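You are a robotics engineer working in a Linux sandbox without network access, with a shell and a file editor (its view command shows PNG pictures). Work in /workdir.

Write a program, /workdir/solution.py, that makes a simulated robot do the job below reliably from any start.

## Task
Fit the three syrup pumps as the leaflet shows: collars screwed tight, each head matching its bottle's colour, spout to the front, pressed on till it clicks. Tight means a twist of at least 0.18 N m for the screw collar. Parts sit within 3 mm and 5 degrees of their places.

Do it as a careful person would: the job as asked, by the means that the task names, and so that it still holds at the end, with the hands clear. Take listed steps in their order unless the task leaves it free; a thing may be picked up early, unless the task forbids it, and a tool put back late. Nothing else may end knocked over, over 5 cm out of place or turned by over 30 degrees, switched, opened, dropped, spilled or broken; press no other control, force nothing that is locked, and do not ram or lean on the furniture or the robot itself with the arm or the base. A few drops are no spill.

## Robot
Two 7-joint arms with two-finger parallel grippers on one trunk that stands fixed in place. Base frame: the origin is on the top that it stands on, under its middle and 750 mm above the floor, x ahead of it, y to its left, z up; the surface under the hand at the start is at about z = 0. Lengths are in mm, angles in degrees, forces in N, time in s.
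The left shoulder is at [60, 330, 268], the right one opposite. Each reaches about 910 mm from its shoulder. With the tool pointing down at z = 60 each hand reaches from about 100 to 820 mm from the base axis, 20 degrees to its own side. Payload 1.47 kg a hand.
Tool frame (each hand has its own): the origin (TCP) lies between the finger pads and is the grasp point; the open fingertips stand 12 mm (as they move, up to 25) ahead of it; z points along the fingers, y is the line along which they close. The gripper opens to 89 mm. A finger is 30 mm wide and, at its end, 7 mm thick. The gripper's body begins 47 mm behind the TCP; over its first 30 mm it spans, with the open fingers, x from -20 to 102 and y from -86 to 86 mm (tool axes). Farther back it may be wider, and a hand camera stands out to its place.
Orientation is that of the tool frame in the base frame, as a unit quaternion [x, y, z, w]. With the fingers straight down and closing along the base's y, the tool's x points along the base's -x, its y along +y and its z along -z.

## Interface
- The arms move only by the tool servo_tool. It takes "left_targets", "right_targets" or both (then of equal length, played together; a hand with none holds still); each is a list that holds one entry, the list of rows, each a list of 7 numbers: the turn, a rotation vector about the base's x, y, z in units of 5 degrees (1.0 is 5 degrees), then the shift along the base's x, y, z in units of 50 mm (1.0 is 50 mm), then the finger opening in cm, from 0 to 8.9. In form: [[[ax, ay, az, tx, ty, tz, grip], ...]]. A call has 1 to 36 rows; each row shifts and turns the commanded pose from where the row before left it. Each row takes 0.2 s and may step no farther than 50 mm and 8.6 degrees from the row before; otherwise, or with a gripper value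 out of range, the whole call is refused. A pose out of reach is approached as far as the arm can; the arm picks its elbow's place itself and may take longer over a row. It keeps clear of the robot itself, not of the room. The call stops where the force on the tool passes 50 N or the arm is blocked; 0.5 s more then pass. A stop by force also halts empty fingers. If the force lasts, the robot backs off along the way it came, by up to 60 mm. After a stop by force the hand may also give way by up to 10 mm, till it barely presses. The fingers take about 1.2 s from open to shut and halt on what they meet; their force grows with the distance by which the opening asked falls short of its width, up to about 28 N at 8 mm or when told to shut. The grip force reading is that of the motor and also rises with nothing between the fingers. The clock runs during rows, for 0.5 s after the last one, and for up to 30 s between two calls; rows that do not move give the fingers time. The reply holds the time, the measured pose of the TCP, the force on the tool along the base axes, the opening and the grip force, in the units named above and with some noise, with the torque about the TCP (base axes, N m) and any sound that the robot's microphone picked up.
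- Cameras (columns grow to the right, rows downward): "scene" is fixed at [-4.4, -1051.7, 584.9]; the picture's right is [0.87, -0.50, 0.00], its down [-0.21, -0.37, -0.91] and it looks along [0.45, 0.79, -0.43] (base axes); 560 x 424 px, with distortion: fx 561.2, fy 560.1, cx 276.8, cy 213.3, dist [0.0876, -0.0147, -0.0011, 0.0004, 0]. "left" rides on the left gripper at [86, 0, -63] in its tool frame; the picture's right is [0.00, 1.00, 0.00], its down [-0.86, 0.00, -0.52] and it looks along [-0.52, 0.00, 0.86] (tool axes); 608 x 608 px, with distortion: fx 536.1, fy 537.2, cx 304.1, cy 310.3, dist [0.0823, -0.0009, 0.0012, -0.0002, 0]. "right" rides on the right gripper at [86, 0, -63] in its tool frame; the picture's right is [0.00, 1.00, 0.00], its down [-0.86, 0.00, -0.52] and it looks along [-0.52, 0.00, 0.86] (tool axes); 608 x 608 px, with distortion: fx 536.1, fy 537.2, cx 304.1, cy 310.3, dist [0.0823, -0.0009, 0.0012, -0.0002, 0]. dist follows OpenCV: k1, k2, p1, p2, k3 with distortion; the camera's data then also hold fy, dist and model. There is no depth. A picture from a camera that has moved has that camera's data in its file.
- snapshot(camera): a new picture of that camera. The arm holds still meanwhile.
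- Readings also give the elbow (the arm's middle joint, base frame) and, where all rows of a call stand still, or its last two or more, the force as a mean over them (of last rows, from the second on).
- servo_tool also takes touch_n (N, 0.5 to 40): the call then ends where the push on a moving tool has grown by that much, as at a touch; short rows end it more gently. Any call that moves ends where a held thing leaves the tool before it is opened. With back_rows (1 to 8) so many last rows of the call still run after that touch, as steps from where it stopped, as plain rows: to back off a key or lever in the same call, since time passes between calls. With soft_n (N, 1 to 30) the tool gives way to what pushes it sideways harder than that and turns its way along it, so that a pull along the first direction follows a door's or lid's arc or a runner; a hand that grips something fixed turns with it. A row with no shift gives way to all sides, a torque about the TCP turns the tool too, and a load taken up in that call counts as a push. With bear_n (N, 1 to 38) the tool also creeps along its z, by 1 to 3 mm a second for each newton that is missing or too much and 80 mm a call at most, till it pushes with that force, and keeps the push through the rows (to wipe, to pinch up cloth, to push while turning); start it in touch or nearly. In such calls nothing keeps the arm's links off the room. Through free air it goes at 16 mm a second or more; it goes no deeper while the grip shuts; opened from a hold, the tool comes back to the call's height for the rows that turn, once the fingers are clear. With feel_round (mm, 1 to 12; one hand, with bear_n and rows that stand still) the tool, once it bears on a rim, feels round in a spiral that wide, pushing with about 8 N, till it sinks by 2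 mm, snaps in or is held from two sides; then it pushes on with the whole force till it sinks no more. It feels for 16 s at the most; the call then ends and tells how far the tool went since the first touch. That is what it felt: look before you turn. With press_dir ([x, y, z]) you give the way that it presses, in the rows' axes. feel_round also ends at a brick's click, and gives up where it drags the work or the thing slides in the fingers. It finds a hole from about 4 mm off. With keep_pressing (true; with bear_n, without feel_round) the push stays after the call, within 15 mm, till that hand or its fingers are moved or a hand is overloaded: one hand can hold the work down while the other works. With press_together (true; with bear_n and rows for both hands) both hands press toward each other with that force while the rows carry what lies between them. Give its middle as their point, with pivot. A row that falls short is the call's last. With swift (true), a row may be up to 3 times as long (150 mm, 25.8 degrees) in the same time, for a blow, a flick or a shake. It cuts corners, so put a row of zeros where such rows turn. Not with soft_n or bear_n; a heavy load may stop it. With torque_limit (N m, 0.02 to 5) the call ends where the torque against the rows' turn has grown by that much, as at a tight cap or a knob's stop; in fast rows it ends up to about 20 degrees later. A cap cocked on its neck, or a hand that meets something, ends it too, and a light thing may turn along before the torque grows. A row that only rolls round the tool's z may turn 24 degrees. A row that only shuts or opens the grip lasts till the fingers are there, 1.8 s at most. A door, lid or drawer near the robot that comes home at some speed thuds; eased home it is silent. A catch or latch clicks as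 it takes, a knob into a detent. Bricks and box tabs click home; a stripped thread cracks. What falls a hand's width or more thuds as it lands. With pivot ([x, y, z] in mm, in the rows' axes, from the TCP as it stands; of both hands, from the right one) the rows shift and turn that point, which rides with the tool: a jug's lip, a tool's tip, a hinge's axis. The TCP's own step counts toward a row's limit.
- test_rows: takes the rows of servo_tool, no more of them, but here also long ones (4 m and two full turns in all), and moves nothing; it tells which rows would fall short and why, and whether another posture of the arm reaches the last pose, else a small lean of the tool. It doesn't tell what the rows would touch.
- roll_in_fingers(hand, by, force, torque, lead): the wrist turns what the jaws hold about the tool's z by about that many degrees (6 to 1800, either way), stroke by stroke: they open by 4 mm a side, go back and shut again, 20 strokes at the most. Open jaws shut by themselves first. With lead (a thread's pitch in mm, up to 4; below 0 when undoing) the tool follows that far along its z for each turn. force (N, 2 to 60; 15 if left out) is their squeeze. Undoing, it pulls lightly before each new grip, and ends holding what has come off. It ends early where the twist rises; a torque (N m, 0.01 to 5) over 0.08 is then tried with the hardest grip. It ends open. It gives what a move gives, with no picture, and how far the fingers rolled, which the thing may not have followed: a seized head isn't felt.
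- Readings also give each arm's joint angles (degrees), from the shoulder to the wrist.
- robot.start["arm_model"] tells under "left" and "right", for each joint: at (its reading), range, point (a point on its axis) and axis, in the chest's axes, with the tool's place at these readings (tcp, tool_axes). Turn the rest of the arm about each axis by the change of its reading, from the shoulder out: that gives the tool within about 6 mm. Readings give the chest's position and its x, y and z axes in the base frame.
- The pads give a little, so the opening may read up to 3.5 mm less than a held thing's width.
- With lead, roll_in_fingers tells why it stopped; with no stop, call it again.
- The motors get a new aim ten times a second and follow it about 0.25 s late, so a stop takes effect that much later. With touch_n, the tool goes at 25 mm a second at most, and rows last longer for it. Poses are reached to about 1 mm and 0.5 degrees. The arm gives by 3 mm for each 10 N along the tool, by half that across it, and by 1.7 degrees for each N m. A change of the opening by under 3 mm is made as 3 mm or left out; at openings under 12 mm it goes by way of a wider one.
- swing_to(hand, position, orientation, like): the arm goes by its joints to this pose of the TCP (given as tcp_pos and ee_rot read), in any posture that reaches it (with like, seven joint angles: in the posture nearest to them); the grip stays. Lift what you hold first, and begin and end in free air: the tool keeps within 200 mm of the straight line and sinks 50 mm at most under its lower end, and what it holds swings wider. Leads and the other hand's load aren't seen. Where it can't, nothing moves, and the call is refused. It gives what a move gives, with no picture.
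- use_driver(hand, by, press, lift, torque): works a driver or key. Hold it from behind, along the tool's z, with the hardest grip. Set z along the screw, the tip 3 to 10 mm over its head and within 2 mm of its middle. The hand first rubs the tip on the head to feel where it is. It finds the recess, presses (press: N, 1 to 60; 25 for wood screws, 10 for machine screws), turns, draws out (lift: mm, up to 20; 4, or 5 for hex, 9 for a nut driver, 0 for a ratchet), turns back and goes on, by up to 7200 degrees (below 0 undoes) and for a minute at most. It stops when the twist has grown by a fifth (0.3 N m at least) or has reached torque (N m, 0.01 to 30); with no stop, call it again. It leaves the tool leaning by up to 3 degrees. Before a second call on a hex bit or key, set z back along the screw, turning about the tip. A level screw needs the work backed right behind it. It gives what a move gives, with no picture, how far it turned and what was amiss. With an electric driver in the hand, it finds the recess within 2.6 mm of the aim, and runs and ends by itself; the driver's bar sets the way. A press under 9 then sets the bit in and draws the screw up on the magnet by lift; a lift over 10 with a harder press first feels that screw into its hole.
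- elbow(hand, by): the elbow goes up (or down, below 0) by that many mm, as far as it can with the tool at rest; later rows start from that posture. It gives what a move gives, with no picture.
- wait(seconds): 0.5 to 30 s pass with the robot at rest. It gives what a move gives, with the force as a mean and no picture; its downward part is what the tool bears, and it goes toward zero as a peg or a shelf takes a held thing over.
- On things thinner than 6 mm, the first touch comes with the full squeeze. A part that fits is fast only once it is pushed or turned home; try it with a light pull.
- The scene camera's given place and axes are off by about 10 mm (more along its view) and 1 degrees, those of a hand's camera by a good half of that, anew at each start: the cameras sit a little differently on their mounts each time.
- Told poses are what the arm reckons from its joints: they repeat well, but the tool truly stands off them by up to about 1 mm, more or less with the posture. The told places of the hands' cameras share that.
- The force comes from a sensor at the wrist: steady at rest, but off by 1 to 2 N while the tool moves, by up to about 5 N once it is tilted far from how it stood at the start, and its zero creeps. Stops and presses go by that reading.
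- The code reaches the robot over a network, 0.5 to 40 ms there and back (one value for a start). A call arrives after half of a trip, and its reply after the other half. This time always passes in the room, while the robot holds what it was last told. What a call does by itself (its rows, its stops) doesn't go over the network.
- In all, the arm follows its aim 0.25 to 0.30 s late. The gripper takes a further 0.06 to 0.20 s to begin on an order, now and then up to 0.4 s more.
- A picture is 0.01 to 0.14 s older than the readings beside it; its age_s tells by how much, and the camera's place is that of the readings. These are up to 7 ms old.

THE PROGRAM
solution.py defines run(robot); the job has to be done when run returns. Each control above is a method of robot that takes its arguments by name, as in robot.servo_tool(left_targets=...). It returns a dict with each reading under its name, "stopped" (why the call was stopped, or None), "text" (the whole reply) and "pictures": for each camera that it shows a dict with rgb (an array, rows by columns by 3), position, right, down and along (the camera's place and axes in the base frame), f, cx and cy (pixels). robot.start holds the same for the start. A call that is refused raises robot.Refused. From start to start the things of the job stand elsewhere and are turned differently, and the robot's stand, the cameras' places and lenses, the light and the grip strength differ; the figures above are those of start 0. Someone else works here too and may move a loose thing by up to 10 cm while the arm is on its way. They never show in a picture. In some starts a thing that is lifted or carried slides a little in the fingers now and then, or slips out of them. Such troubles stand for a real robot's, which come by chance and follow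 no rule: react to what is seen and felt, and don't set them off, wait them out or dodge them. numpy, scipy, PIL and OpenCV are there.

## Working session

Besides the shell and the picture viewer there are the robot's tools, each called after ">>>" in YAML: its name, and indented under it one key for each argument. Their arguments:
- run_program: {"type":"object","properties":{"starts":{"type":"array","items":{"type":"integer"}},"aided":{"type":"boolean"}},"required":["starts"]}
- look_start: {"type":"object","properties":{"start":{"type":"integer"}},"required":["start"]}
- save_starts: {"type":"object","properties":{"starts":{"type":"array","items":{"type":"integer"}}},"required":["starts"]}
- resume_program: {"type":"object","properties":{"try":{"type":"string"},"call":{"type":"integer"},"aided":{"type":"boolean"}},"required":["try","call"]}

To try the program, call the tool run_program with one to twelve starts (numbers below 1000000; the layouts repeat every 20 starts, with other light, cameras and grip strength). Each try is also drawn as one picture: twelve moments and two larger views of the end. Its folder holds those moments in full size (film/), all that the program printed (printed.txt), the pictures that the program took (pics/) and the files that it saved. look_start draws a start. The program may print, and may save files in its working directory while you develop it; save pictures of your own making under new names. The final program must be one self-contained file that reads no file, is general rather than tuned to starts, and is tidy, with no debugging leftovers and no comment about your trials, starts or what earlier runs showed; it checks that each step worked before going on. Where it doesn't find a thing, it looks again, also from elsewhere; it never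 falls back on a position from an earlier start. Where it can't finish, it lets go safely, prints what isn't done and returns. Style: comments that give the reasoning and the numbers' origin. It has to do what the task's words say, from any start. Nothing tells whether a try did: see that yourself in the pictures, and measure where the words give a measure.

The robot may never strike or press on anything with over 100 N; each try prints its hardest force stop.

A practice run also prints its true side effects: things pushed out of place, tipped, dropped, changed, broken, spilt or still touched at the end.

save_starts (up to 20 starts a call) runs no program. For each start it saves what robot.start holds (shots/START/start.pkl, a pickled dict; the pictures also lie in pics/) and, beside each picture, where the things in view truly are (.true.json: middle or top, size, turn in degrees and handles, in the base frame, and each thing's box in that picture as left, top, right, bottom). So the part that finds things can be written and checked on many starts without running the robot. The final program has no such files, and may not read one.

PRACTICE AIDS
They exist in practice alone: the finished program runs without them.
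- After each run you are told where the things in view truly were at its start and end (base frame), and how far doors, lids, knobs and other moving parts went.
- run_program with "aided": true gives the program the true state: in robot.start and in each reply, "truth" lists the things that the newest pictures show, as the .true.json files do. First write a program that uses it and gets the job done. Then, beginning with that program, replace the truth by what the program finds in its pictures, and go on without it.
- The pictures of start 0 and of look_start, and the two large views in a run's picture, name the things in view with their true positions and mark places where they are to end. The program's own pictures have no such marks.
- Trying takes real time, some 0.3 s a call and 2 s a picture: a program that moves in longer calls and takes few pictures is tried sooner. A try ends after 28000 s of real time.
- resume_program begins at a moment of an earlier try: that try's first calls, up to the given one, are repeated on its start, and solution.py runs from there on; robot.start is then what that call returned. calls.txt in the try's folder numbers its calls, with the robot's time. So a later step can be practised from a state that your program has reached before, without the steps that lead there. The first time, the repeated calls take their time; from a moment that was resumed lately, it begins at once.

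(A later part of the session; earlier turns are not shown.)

```bash
cd /workdir; grep -v "      step" runs/012_start8/printed.txt | cut -c1-210 | sed 's/the force on the tool changed by as much as was asked; the commanded pose now lies on the row.s line, as far along as the tool got/TOUCH/' | head -230
```

```text
[  10.8|    8]   pic 1 (call 9)
[  16.4|   12]   pic 2 (call 14)
[  20.1|   15]   pic 3 (call 19)
[  25.4|   20]   pic 4 (call 24)
[  35.5|   31]   pic 5 (call 29)
[  41.0|   36]   pic 6 (call 34)
[  46.4|   40]   pic 7 (call 39)
[  46.4|   49] calibrate 0.18 [ 6.92 -4.25  4.13] [-0.46 -0.1  -0.16] 12
[  46.4|   57] calibrate 0.18 [ 6.95 -4.35  4.16] [-0.47 -0.1  -0.16] 12
[  46.4|   65] rack [ 380.01 -100.33  142.98] [ -0.05   0.02 -90.01]
[  46.4|   65]      pump None [405.14 129.67 129.71] [0. 0. 0.] 1.48 2
[  46.4|   65]      pump None [265.14 129.71 129.78] [0. 0. 0.] 1.48 2
[  46.4|   65]      pump None [335.17 129.63 129.67] [0. 0. 0.] 1.36 2
[  46.4|   65]      collar None [ 239.85 -100.14   27.39] [0. 0. 0.] 5.39 6
[  46.4|   65]      collar None [ 258.82 -182.19   27.38] [0. 0. 0.] 5.38 6
[  46.4|   65]      collar None [239.76 -20.24  26.91] [0. 0. 0.] 4.56 5
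[  46.4|   65]      head 0 [ 332.53 -325.11   34.08] [  -0.    -0.  -168.5] 3.06 4
[  46.4|   65]      head 1 [ 240.96 -325.22   34.29] [  0.     0.   144.55] 2.26 3
[  46.4|   65]      head 2 [ 401.77 -352.68   33.66] [ 0.    0.   57.02] 1.71 2
[  83.4|   88]   pic 8 (call 49)
[  83.4|   88]     locate[pick] moved [-0.08  0.08 -0.47] [-0.01  0.08  0.  ] support 0.73
[  87.3|   91]   pic 9 (call 52)
[  87.3|   92]     locate[pick] moved [0.14 0.02 0.05] [-0.1  -0.05 -0.  ] support 0.73
[  93.8|   99]   pic 10 (call 58)
[  93.8|  100]     locate[check_hold] moved [ 0.26 -0.28 -0.3 ] [ 0.11 -0.15 -0.  ] support 0.68
[  93.8|  100] PICKED pump 0 at [405.2  129.76 129.29] [-0.11  0.03  0.  ] w 15.8 27.9 tool z [-0. -0. -1.] [  52.7   20.7    0.4   91.5   -0.1   67.9 -127. ]
[  99.9|  107]   pic 11 (call 65)
[  99.9|  107]     locate[check_hold] moved [ 0.76 -0.04 -0.98] [0.08 0.19 0.  ] support 0.86
[  99.9|  107]     locate[track_rack] moved [ 0.07 -0.07 -0.28] [ 0.   -0.05 -0.02] support 0.86
[ 102.6|  110]   pic 12 (call 68)
[ 102.6|  111]     locate[check_hold] moved [ 0.1  -0.01 -0.12] [-0.02 -0.02 -0.  ] support 0.83
[ 102.6|  111]     locate[track_rack] moved [-0.14  0.09 -0.12] [ 0.   -0.01 -0.05] support 0.89
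[ 110.0|  118] brought [380.19  -5.27 142.41] [ 0.05 -0.02 -0.09] off [  0.27  -0.75 122.18] [-0.11  0.07  0.2 ]
[ 115.6|  124] lower: left -1.42 F [0.1 0.1 1.6]
[ 122.0|  131]   pic 13 (call 80)
[ 122.0|  131]     locate[inspect] moved [ 0.03 -0.08 -4.  ] [ 0.33  0.04 -0.  ] support 0.77
[ 122.0|  131] inspect pump 0 [ 0.03 -0.08 -1.  ] [ 0.33  0.04 -0.  ]
[ 133.0|  139]   pic 14 (call 90)
[ 133.0|  139]     locate[pick] moved [-0.21  0.14 -0.07] [ 0.07 -0.11  0.  ] support 0.76
[ 136.9|  142]   pic 15 (call 93)
[ 136.9|  142]     locate[pick] moved [ 0.13  0.06 -0.24] [-0.07 -0.   -0.  ] support 0.75
[ 143.1|  149]   pic 16 (call 99)
[ 143.1|  149]     locate[check_hold] moved [ 0.61 -0.03 -0.67] [ 0.31 -0.11 -0.  ] support 0.62
[ 143.1|  149] PICKED pump 1 at [265.05 129.91 129.47] [ 0.01 -0.12 -0.  ] w 15.8 27.9 tool z [ 0. -0. -1.] [  55.1    6.9   11.5  110.2   -1.7   63.  -112.7]
[ 149.0|  155]   pic 17 (call 106)
[ 149.0|  155]     locate[check_hold] moved [ 0.52 -0.2  -0.68] [-0.27  0.2  -0.  ] support 0.86
[ 149.0|  155]     locate[track_rack] moved [-0.04 -0.2   0.23] [0.02 0.   0.2 ] support 0.78
[ 151.9|  158]   pic 18 (call 109)
[ 151.9|  159]     locate[check_hold] moved [ 0.19 -0.01 -0.26] [-0.01  0.07  0.  ] support 0.84
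[ 151.9|  159]     locate[track_rack] moved [-0.13  0.07  0.18] [ 0.01  0.06 -0.06] support 0.76
[ 159.5|  165] brought [ 380.11 -100.19  142.92] [-0.05 -0.15  0.05] off [  0.3   -0.21 121.94] [-0.03  0.2  -0.17]
[ 165.0|  170] lower: left -2.17 F [-0.1  0.2  0.7]
[ 170.1|  174]   pic 19 (call 120)
[ 170.1|  174]     locate[inspect] moved [ 0.37 -0.18 -3.99] [ 0.28 -0.02  0.  ] support 0.85
[ 170.1|  174] inspect pump 1 [ 0.37 -0.18 -0.99] [ 0.28 -0.02  0.  ]
[ 179.5|  181]   pic 20 (call 130)
[ 179.5|  181]     locate[pick] moved [-0.21  0.01 -0.11] [-0.1  -0.14  0.  ] support 0.74
[ 183.4|  185]   pic 21 (call 133)
[ 183.4|  185]     locate[pick] moved [ 0.23 -0.02 -0.2 ] [0.04 0.09 0.  ] support 0.74
[ 189.8|  192]   pic 22 (call 139)
[ 189.8|  192]     locate[check_hold] moved [ 0.77 -0.3  -0.91] [0.11 0.02 0.  ] support 0.67
[ 189.8|  192] PICKED pump 2 at [335.2  129.62 129.36] [-0.06 -0.06 -0.  ] w 15.8 28.5 tool z [ 0. -0. -1.] [  56.1   13.     3.3  102.3   -1.    64.8 -120. ]
[ 197.6|  201]   pic 23 (call 146)
[ 197.6|  201]     locate[check_hold] moved [ 0.01 -0.1  -0.02] [-0.03  0.05 -0.  ] support 0.83
[ 197.6|  201]     locate[track_rack] moved [-0.01 -0.57 -0.12] [0.01 0.06 0.34] support 0.75
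[ 200.4|  204]   pic 24 (call 149)
[ 200.4|  205]     locate[check_hold] moved [ 0.07 -0.01 -0.08] [-0.02  0.01 -0.  ] support 0.81
[ 200.4|  205]     locate[track_rack] moved [ 0.18  0.33 -0.12] [0.02 0.08 0.08] support 0.73
[ 204.5|  209] brought [ 380.47 -195.24  142.47] [ 0.15 -0.19  0.47] off [ -0.23   0.1  121.89] [-0.16  0.2   0.1 ]
[ 210.0|  214] lower: left -1.01 F [-0.5 -0.2  2.8]
[ 216.4|  222]   pic 25 (call 158)
[ 216.4|  222]     locate[inspect] moved [-0.1  -0.18 -3.55] [ 0.16 -0.12 -0.  ] support 0.78
[ 216.4|  222] inspect pump 2 [-0.1  -0.18 -0.55] [ 0.16 -0.12 -0.  ]
[ 232.1|  231]   pic 26 (call 168)
[ 232.1|  232]     locate[pick] moved [ 0.52 -0.43 -1.31] [-0.6  -0.12  0.  ] support 0.91
[ 236.0|  234]   pic 27 (call 171)
[ 236.0|  235]     locate[pick] moved [-0.32  0.2   1.1 ] [ 0.36  0.02 -0.  ] support 0.83
[ 242.9|  244]   pic 28 (call 177)
[ 242.9|  244]     locate[check_hold] moved [ 0.67  0.46 -0.9 ] [-0.   -0.61 -0.  ] support 0.89
[ 242.9|  244] PICKED collar 0 at [ 240.05 -100.35   27.18] [-0.23 -0.1   0.  ] w 37.6 27.9 tool z [ 0. -0. -1.] [ 51.3 -21.8   0.6 162.8   0.1  39.  -83.2]
[ 249.3|  253]   pic 29 (call 184)
[ 249.3|  253]     locate[check_hold] moved [ 0.27  0.01 -0.26] [-0.11  0.06  0.  ] support 0.86
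[ 249.3|  253]     locate[track_rack] moved [ 0.5  -0.32 -0.37] [ 0.02 -0.07 -0.59] support 0.64
[ 252.1|  257]   pic 30 (call 187)
[ 252.1|  258]     locate[check_hold] moved [-0.05  0.02  0.06] [-0.01 -0.14 -0.  ] support 0.85
[ 252.1|  258]     locate[track_rack] moved [ 0.05 -0.05 -0.11] [ 0.02 -0.14 -0.06] support 0.59
[ 259.8|  266] brought [379.64  -5.82 149.01] [-0.25 -0.43 14.83] off [ 0.04 -0.48 59.27] [ 0.21 -0.23  0.04]
[ 262.7|  272]   call 194 servo_tool heard None stopped stopped in row 3 (right hand): the force on the tool changed by as much as was asked; the commanded pose now lies on the row's line, as far along as the t
[ 262.7|  272] lower: left 10.86 F [0.3 0.2 0.7]
[ 275.0|  281]   pic 31 (call 204)
[ 275.0|  281]     locate[inspect] moved [-0.94  0.52  5.83] [-0.23  0.19  0.  ] support 0.7
[ 275.0|  281] inspect collar 0 [-0.94  0.52  8.83] [-0.23  0.19  0.  ]
[ 324.2|  349]   call 208 roll_in_fingers heard None stopped None [379.8, -5.0, 160.3] [0.0, 0.2, -0.2] w 58.1 720.0 5
[ 363.6|  410]   call 209 roll_in_fingers heard None stopped the twist at the wrist rose to the torque asked for [380.1, -4.9, 156.9] [0.4, 0.0, 0.0] w 58.1 415.0 5
[ 367.4|  413]   pic 32 (call 212)
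[ 367.4|  413]     locate[inspect] moved [-0.57 -0.21 -4.18] [-0.37  0.13  0.  ] support 0.84
[ 367.4|  413] inspect collar 0 [-0.57 -0.21 -1.18] [-0.37  0.13  0.  ]
[ 384.9|  424]   pic 33 (call 222)
[ 384.9|  424]     locate[pick] moved [ 0.58  0.05 -1.57] [ 0.06 -0.19  0.  ] support 0.94
[ 388.7|  427]   pic 34 (call 225)
[ 388.7|  427]     locate[pick] moved [-0.42 -0.05  1.02] [0.04 0.06 0.  ] support 0.83
[ 395.1|  435]   pic 35 (call 231)
[ 395.1|  435]     locate[check_hold] moved [ 0.68 -0.49 -0.23] [-0.08 -0.51  0.  ] support 0.87
[ 395.1|  435] PICKED collar 1 at [ 258.98 -182.19   26.83] [ 0.11 -0.12  0.  ] w 38.9 28.2 tool z [ 0.  0. -1.] [  36.9  -33.5   -0.4  170.9   -0.4   42.5 -143.2]
[ 401.5|  442]   pic 36 (call 238)
[ 401.5|  442]     locate[check_hold] moved [ 0.37 -0.02 -0.32] [-0.13  0.03 -0.  ] support 0.81
[ 401.5|  443]     locate[track_rack] moved [-0.19  0.32  0.11] [0.02 0.19 0.18] support 0.66
[ 404.4|  446]   pic 37 (call 241)
[ 404.4|  447]     locate[check_hold] moved [-0.06 -0.    0.06] [-0.01 -0.13 -0.  ] support 0.81
[ 404.4|  447]     locate[track_rack] moved [0.06 0.12 0.07] [ 0.01 -0.2  -0.  ] support 0.62
[ 408.5|  452] brought [ 379.67 -100.59  149.36] [  0.02  -0.43 -29.99] off [-0.23 -0.06 59.28] [-0.04 -0.04 -0.14]
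[ 411.6|  456]   call 245 servo_tool heard None stopped stopped in row 3 (right hand): the force on the tool changed by as much as was asked; the commanded pose now lies on the row's line, as far along as the t
[ 411.6|  456] lower: left 7.47 F [ 0.7 -0.3  0.7]
[ 423.5|  464]   pic 38 (call 255)
[ 423.5|  464]     locate[inspect] moved [-0.38  0.57  4.78] [ 0.27  0.03 -0.  ] support 0.83
[ 423.5|  464] inspect collar 1 [-0.38  0.57  7.78] [ 0.27  0.03 -0.  ]
[ 476.0|  546]   call 262 roll_in_fingers heard None stopped None [380.0, -99.9, 158.7] [0.7, -0.2, 0.0] w 56.8 720.0 5
[ 515.6|  617]   call 263 roll_in_fingers heard None stopped the twist at the wrist rose to the torque asked for [379.3, -100.9, 156.1] [0.6, -0.3, 0.0] w 57.1 360.0 5
[ 519.5|  620]   pic 39 (call 266)
[ 519.5|  621]     locate[inspect] moved [ 0.13 -0.27 -4.31] [-0.25 -0.49 -0.  ] support 0.78
[ 519.5|  621] inspect collar 1 [ 0.13 -0.27 -1.31] [-0.25 -0.49 -0.  ]
[ 535.2|  631]   pic 40 (call 276)
[ 535.2|  631]     locate[pick] moved [ 0.96  0.21 -0.25] [-0.08 -0.81  0.  ] support 0.93
[ 539.1|  634]   pic 41 (call 279)
[ 539.1|  634]     locate[pick] moved [ 0.44 -0.18 -0.8 ] [-0.25  0.12  0.  ] support 0.82
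[ 545.5|  643]   pic 42 (call 285)
[ 545.5|  643]     locate[check_hold] moved [-0.08 -0.01  0.26] [0.   0.06 0.  ] support 0.85
[ 545.5|  643] PICKED collar 2 at [241.16 -20.21  25.86] [-0.33 -0.69 -0.  ] w 38.9 27.5 tool z [ 0.01 -0.   -1.  ] [  57.8   -7.8    2.3  150.3   -0.8   37.2 -119.2]
[ 546.9|  644]   call 287 servo_tool heard None stopped stopped in row 4 (right hand): the held thing left the tool; the commanded pose is now the measured one [240.6, -20.8, 179.9] [0.7, -0.1, -0.6] w 0.0  
green bottle: the right hand was held up at [241. -21. 180.]: stopped in row 4 (right hand): the held thing left the tool; the commanded pose is now the measured one
[ 552.9|  649]   pic 43 (call 292)
[ 556.8|  653]   pic 44 (call 297)
[ 560.7|  656]   pic 45 (call 302)
[ 566.0|  660]   pic 46 (call 307)
[ 566.0|  666] rack [ 379.97 -100.51  142.78] [ -0.37  -0.29 -90.19]
[ 566.0|  666]      collar None [247.2  -29.48  25.7 ] [0. 0. 0.] 1.79 2
[ 566.0|  666]      head 2 [ 401.76 -352.58   33.8 ] [ 0.    0.   56.79] 2.53 3
[ 566.0|  666]      head 0 [ 332.54 -325.09   34.48] [  -0.     -0.   -170.44] 2.3 3
[ 566.0|  666]      head 1 [ 241.12 -325.19   34.95] [  0.     0.   144.46] 0.77 1
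[ 578.9|  676]   pic 47 (call 314)
green bottle: the collar has left the fingers
[ 584.5|  681]   pic 48 (call 319)
[ 588.5|  685]   pic 49 (call 324)
[ 592.3|  689]   pic 50 (call 329)
[ 597.5|  693]   pic 51 (call 334)
[ 597.5|  700] rack [ 379.92 -100.47  142.59] [ -0.27  -0.16 -90.15]
[ 597.5|  700]      collar None [247.31 -29.5   26.  ] [0. 0. 0.] 1.79 2
[ 597.5|  700]      head 2 [ 401.66 -352.68   33.39] [ 0.    0.   56.64] 2.46 3
[ 597.5|  700]      head 0 [ 332.45 -325.46   33.57] [  -0.     -0.   -159.91] 2.3 3
[ 597.5|  700]      head 1 [ 240.64 -325.74   33.86] [  0.     0.   144.41] 0.79 1
[ 621.6|  717]   pic 52 (call 344)
[ 621.6|  717]     locate[pick] moved [1.34 0.08 0.28] [-0.08 -0.82  0.  ] support 0.94
[ 625.5|  720]   pic 53 (call 347)
[ 625.5|  720]     locate[pick] moved [-0.1  -0.13  0.35] [0.03 0.5  0.  ] support 0.86
[ 631.9|  729]   pic 54 (call 353)
[ 631.9|  730]     locate[check_hold] moved [ 0.67  0.14 -0.15] [-0.01 -0.41 -0.  ] support 0.81
[ 631.9|  730] PICKED collar 2 at [248.54 -29.55  26.63] [-0.05 -0.32 -0.  ] w 38.9 27.4 tool z [-0. -0. -1.] [  54.8   -8.5    3.2  150.9    0.6   37.6 -122.4]
[ 638.3|  738]   pic 55 (call 360)
[ 638.3|  738]     locate[check_hold] moved [ 0.04  0.01 -0.06] [-0.06  0.06  0.  ] support 0.86
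[ 638.3|  738]     locate[track_rack] moved [-0.28 -0.77  0.33] [0.04 0.04 0.21] support 0.68
[ 641.3|  743]   pic 56 (call 363)
[ 641.3|  743]     locate[check_hold] moved [-0.02  0.01  0.02] [-0.04 -0.    0.  ] support 0.79
[ 641.3|  743]     locate[track_rack] moved [0.03 0.13 0.05] [0.03 0.04 0.02] support 0.67
[ 645.6|  748] brought [ 379.46 -195.24  150.25] [ -0.08  -0.45 -29.93] off [ 0.04 -0.08 58.79] [-0.14 -0.    0.13]
[ 648.6|  753]   call 367 servo_tool heard None stopped stopped in row 3 (right hand): the force on the tool changed by as much as was asked; the commanded pose now lies on the row's line, as far along as the t
[ 648.6|  753] lower: left 6.69 F [0.5 0.2 0.9]
[ 660.2|  762]   pic 57 (call 377)
[ 660.2|  762]     locate[inspect] moved [0.05 0.51 4.54] [ 0.52 -0.01  0.  ] support 0.82
[ 660.2|  762] inspect collar 2 [0.05 0.51 7.54] [ 0.52 -0.01  0.  ]
[ 712.8|  846]   call 384 roll_in_fingers heard None stopped None [379.7, -194.9, 160.3] [0.4, 0.3, 0.0] w 57.8 720.0 5
[ 750.8|  923]   call 385 roll_in_fingers heard None stopped the twist at the wrist rose to the torque asked for [379.6, -195.1, 157.7] [0.4, -0.2, -0.3] w 58.1 375.0 5
[ 754.7|  927]   pic 58 (call 388)
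[ 754.7|  927]     locate[inspect] moved [-0.16 -0.16 -4.87] [0.14 0.09 0.  ] support 0.8
[ 754.7|  927] inspect collar 2 [-0.16 -0.16 -1.87] [0.14 0.09 0.  ]
[ 770.3|  938]   pic 59 (call 398)
[ 770.3|  938]     locate[pick] moved [-0.96 -0.46 -0.55] [ 0.07 -0.31  0.49] support 0.81
[ 774.1|  942]   pic 60 (call 401)
[ 774.1|  942]     locate[pick] moved [-0.   -0.03  0.13] [ 0.19 -0.21  0.23] support 0.81
[ 780.5|  950]   pic 61 (call 407)
[ 780.5|  950]     locate[check_hold] moved [ 0.36 -0.04 -0.18] [-0.03 -0.02  0.02] support 0.75
[ 780.5|  950] PICKED head 0 at [ 333.2  -324.67   33.15] [  -0.66   -0.5  -159.19] w 27.7 28.2 tool z [-0.   -0.01 -1.  ] [  0.1 -27.3   1.6 165.5   0.2  42.2 138.6]
[ 791.8|  962]   pic 62 (call 414)
[ 791.8|  963]     locate[check_hold] moved [-0.33 -0.01  0.33] [ 0.07 -0.22 -0.03] support 0.72
[ 791.8|  963]     locate[track_rack] moved [ 0.25  0.11 -0.48] [ 0.    0.02 -0.35] support 0.69
[ 795.0|  967]   pic 63 (call 417)
[ 795.0|  967]     locate[check_hold] moved [-0.05 -0.02  0.03] [ 0.05 -0.07 -0.03] support 0.72
[ 795.0|  968]     locate[track_rack] moved [-0.27  0.13 -0.42] [-0.   -0.02  0.05] support 0.68
[ 802.9|  987] brought [380.13  -5.36 197.71] [  0.44  -0.29 179.77] off [-0.15 -0.81 14.92] [-0.14  0.13 -0.25]
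[ 804.0|  990]   call 424 servo_tool heard None stopped stopped in row 1 (right hand): the force on the tool changed by as much as was asked; the commanded pose now lies on the row's line, as far along as the t
[ 804.0|  990] lower: left 10.62 F [ 0.  -0.2  0.7]
[ 834.8| 1080]   call 446 servo_tool heard snap stopped None [380.6, -5.2, 205.9] [1.0, 1.5, 21.1] w 27.7  
[ 848.7| 1119] press: True [380.6  -5.1 205.9] F [0.92 2.67 1.29]
[ 853.8| 1125]   pic 64 (call 460)
[ 853.8| 1125]     locate[inspect] moved [-0.31  0.28 -2.3 ] [-0.07 -0.24 -0.14] support 0.77
[ 853.8| 1125] inspect head 0 [-0.31  0.28  0.7 ] [-0.07 -0.24 -0.14]
[ 868.1| 1136]   pic 65 (call 470)
[ 868.1| 1136]     locate[pick] moved [ 0.32 -0.71  0.38] [-0.22 -0.23  0.16] support 0.76
[ 871.9| 1139]   pic 66 (call 473)
[ 871.9| 1139]     locate[pick] moved [-0.13  0.05 -0.56] [-0.24 -0.05 -0.21] support 0.74
[ 878.3| 1148]   pic 67 (call 479)
[ 878.3| 1148]     locate[check_hold] moved [ 0.24 -0.09 -0.87] [-0.   -0.16  0.15] support 0.76
[ 878.3| 1148] PICKED head 1 at [ 240.87 -325.09   33.68] [  0.17  -0.7  144.35] w 28.1 27.8 tool z [-0.22  0.35 -0.91] [ -15.2  -32.1   -3.8  167.    14.9   65.  -149.3]
[ 885.0| 1156]   pic 68 (call 484)
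[ 885.0| 1156]     locate[check_hold] moved [-0.19 -0.02  0.51] [-0.06 -0.01 -0.  ] support 0.73
[ 885.0| 1157]     locate[track_rack] moved [0.02 0.12 0.12] [-0.02  0.32  0.  ] support 0.7
[ 888.4| 1162]   pic 69 (call 487)
[ 888.4| 1162]     locate[check_hold] moved [ 0.01  0.   -0.04] [-0.05 -0.14  0.09] support 0.68
[ 888.4| 1163]     locate[track_rack] moved [-0.19 -0.04 -0.17] [0.01 0.11 0.07] support 0.66
[ 897.0| 1183] brought [ 379.13 -100.13  197.92] [ -0.74  -0.17 179.83] off [ 0.1   0.96 15.88] [-0.07 -0.07 -0.1 ]
[ 898.3| 1187]   call 494 servo_tool heard None stopped stopped in row 1 (right hand): the force on the tool changed by as much as was asked; the commanded pose now lies on the row's line, as far along as the t
[ 898.3| 1187] lower: left 9.47 F [-0.6 -0.1  0.5]
[ 920.6| 1250]   call 510 servo_tool heard snap stopped None [388.5, -104.3, 209.2] [-1.2, 0.2, 17.6] w 28.1  
[ 931.8| 1281] press: True [ 388.4 -104.1  209.2] F [0.32 0.54 0.94]
[ 936.8| 1286]   pic 70 (call 522)
[ 936.8| 1286]     locate[inspect] moved [ 0.4  -0.03 -2.75] [-0.12 -0.21 -0.12] support 0.72
[ 936.8| 1286] inspect head 1 [ 0.4  -0.03  0.25] [-0.12 -0.21 -0.12]
[ 955.5| 1300]   pic 71 (call 532)
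[ 955.5| 1300]     locate[pick] moved [ 0.84  0.35 -0.26] [0.25 0.36 0.09] support 0.79
[ 959.4| 1303]   pic 72 (call 535)
[ 959.4| 1303]     locate[pick] moved [-0.06  0.03  0.27] [0.1  0.26 0.12] support 0.8
[ 966.0| 1312]   pic 73 (call 541)
[ 966.0| 1312]     locate[check_hold] moved [ 0.39  0.09 -0.28] [-0.01 -0.17 -0.51] support 0.74
[ 966.0| 1312] PICKED head 2 at [ 401.77 -351.82   33.4 ] [ 0.01  0.74 56.85] w 27.7 27.9 tool z [-0.01 -0.01 -1.  ] [ -6.6 -11.8   3.2 152.4   0.5  39.8 141.3]
[ 973.4| 1321]   pic 74 (call 548)
[ 973.4| 1321]     locate[check_hold] moved [ 0.05  0.02 -0.02] [-0.03  0.22  0.17] support 0.76
[ 973.4| 1322]     locate[track_rack] moved [ 0.24 -0.33  0.2 ] [0.03 0.03 0.2 ] support 0.71
[ 977.1| 1328]   pic 75 (call 551)
[ 977.1| 1328]     locate[check_hold] moved [ 0.01 -0.02 -0.01] [-0.   -0.    0.02] support 0.75
[ 977.1| 1329]     locate[track_rack] moved [-0.23  0.06 -0.13] [ 0.03  0.09 -0.15] support 0.7
[ 981.9| 1341] brought [ 378.8  -195.29  197.54] [ -0.73  -0.32 179.89] off [-0.04  0.19 15.84] [-0.14  0.12 -0.06]
```

View /workdir/runs/012_start8/film.png

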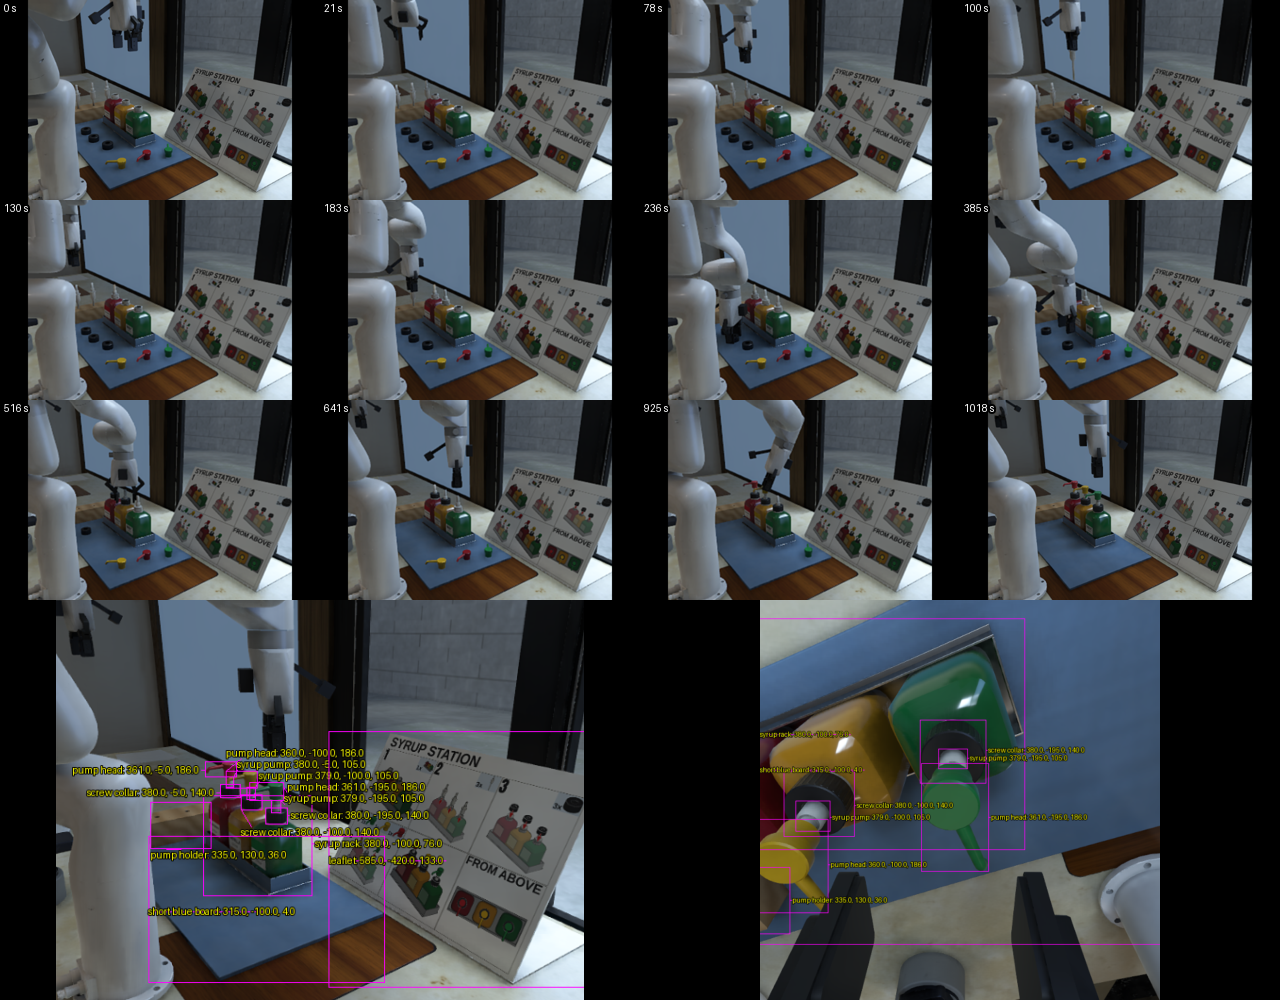

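```bash
cd /workdir/dev; ls -la . src; cat make.sh; cat hooks.py; wc -l src/*
```

```text
.:
total 15404
drwxr-xr-x 3 agent agent    4096 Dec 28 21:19 .
drwxr-xr-x 7 agent agent    4096 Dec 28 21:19 ..
-rw-r--r-- 1 agent agent    4393 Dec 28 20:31 base.py
-rw-r--r-- 1 agent agent    3771 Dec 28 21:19 hooks.py
-rw-r--r-- 1 agent agent    1542 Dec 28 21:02 lay.py
-rw-r--r-- 1 agent agent 1329394 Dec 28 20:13 leaf.png
-rw-r--r-- 1 agent agent 1312368 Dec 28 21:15 m.png
-rw-r--r-- 1 agent agent     176 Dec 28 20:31 m004.npy
-rw-r--r-- 1 agent agent 2572722 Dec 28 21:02 m2.png
-rwxr-xr-x 1 agent agent     305 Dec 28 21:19 make.sh
-rw-r--r-- 1 agent agent     795 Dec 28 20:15 mont.py
-rw-r--r-- 1 agent agent 4005139 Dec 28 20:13 rights.png
-rw-r--r-- 1 agent agent 3880959 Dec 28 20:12 scenes0.png
-rw-r--r-- 1 agent agent 2575051 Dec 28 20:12 scenes1.png
drwxr-xr-x 2 agent agent    4096 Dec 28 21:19 src
-rw-r--r-- 1 agent agent    2672 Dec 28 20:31 t1.py
-rw-r--r-- 1 agent agent     911 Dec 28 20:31 t2.py
-rw-r--r-- 1 agent agent    1287 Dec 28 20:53 t3.py
-rw-r--r-- 1 agent agent     846 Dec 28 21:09 t4.py
-rw-r--r-- 1 agent agent     831 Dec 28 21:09 t5.py
-rw-r--r-- 1 agent agent    2778 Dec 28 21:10 t6.py
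-rw-r--r-- 1 agent agent    2392 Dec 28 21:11 t7.py
-rw-r--r-- 1 agent agent     648 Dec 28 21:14 t8.py
-rw-r--r-- 1 agent agent     630 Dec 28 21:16 t9.py
-rw-r--r-- 1 agent agent     724 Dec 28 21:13 tv.py
-rw-r--r-- 1 agent agent    3260 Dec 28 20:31 vis.py

src:
total 64
drwxr-xr-x 2 agent agent  4096 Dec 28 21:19 .
drwxr-xr-x 3 agent agent  4096 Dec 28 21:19 ..
-rw-r--r-- 1 agent agent  1819 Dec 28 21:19 a_geometry.py
-rw-r--r-- 1 agent agent  3548 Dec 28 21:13 b_shapes.py
-rw-r--r-- 1 agent agent  8229 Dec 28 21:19 c_view.py
-rw-r--r-- 1 agent agent  7018 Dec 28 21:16 d_hand.py
-rw-r--r-- 1 agent agent  9705 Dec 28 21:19 e_station.py
-rw-r--r-- 1 agent agent 15138 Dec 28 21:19 f_job.py
#!/bin/bash
# make.sh [extra.py]: practice build; make.sh final: the clean program
cd /workdir/dev
if [ "$1" = final ]; then cat src/[a-y]_*.py > ../solution.py; else cat src/[a-y]_*.py hooks.py $1 > ../solution.py; fi
python3 -m py_compile ../solution.py && rm -rf ../__pycache__ && wc -l ../solution.py


# ================= practice-only hooks (not in the final program) =================
import pickle, time, traceback, functools
np.set_printoptions(precision=2, suppress=True, linewidth=200)
_run = run
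_T0 = time.time()
_clock = [0]
def _log(*a): print(f'[{_clock[0]:6.1f}|{time.time()-_T0:5.0f}]', *a, flush=True)
def _P(T): return f'{T[:3,3]} {turn_of(T)}' if T is not None else 'None'
class _Rec:
    def __init__(s, r):
        s.r = r; s.start = r.start; s.Refused = r.Refused; s.log = [('start', {}, s.strip(r.start))]; s.pic = 0; s.n = 0
    def strip(s, rep):
        rep = dict(rep)
        if rep.get('pictures'):
            rep['pictures'] = {k: {**v, 'rgb': cv2.imencode('.png', v['rgb'])[1]} for k, v in rep['pictures'].items()}
        return rep
    def __getattr__(s, name):
        def call(**kw):
            try: rep = getattr(s.r, name)(**kw)
            except s.Refused as e:
                s.log.append((name, kw, str(e))); _log('REFUSED', name, e); raise
            s.n += 1
            s.log.append((name, kw, s.strip(rep))); _clock[0] = rep.get('clock', _clock[0])
            if name == 'snapshot':
                s.pic += 1; _log(f'  pic {s.pic} (call {s.n})')
                if 'truth' in rep and VERBOSE: _log('     truth', [(t['name'][-6:], t['centre'], t['yaw'], t['tilt']) for t in rep['truth']])
            if name == 'test_rows' and 'short' in rep['text']: _log('  test_rows', rep['text'])
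            if rep.get('heard') or rep.get('stopped') or name == 'roll_in_fingers':
                _log(f'  call {s.n}', name, 'heard', rep.get('heard'), 'stopped', rep.get('stopped'), rep.get('right_tcp_pos'), rep.get('right_contact_force'), 'w', rep.get('right_gripper_width'), rep.get('fingers rolled', ''), rep.get('strokes', ''))
            return rep
        return call
VERBOSE = False
def _wrap(cls, name, show):
    if not hasattr(cls, name): return
    f = getattr(cls, name)
    @functools.wraps(f)
    def g(self, *a, **k):
        r = f(self, *a, **k); show(self, r, *a); return r
    setattr(cls, name, g)
def _show_station(S):
    _log('rack', _P(S.rack))
    for x in S.loose: _log('    ', x.kind.name, x.colour, _P(x.pose), round(x.support, 2), len(x.sightings))
_wrap(Job, 'survey', lambda j, r, *a: _show_station(j.station))
_wrap(Station, 'calibrate', lambda s, r, h: _log('calibrate', round(r, 2), _P(inv(h.told_mount) @ h.mount), len(s.landmarks)))
_wrap(Job, 'inspect', lambda j, r, kind, b, *a: _log('inspect', kind.name, b, _P(r)))
_wrap(Job, 'lower', lambda j, r, *a: _log('lower: left', round(r, 2), 'F', j.hand.force))
_wrap(Job, 'press', lambda j, r, *a: _log('press:', r, j.hand.tool[:3, 3], 'F', j.hand.force))
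_wrap(Job, 'pick', lambda j, r, kind, b: _log('PICKED', kind.name, b, 'at', _P(j.held.pose), 'w', j.hand.opening, j.hand.read('grip_force'), 'tool z', j.hand.tool[:3, 2], j.hand.read('joint angles')))
_wrap(Job, 'bring', lambda j, r, b: _log('brought', _P(r), 'off', _P(inv(r) @ j.hand.tool @ j.hold)))
_locate = locate
def locate(shape, T, views, leeway, cover=()):
    r = _locate(shape, T, views, leeway, cover)
    import sys
    _log(f'    locate[{sys._getframe(1).f_code.co_name}]', 'moved', _P(inv(T) @ r[0]), 'support', round(r[1], 2))
    if 'SHOW' in globals(): SHOW(sys._getframe(1).f_code.co_name, shape, r[0], views, cover)
    return r
_move = Hand.move
def _m(self, T, rest=0, **o):
    r = _move(self, T, rest, **o)
    if rest == 3: _log('      step', self.tool[:3, 3], 'F', self.force, 'M', self.read('moment'), self.reply.get('heard') or '')
    return r
Hand.move = _m
def run(robot):
    rec = _Rec(robot)
    try: _run(rec)
    except Exception: print(traceback.format_exc())
    _log('END')
    if 'REPLAY' not in globals(): pickle.dump(rec.log, open('replay.pkl', 'wb'))
   69 src/a_geometry.py
   66 src/b_shapes.py
  158 src/c_view.py
  142 src/d_hand.py
  197 src/e_station.py
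  325 src/f_job.py
  957 total
```

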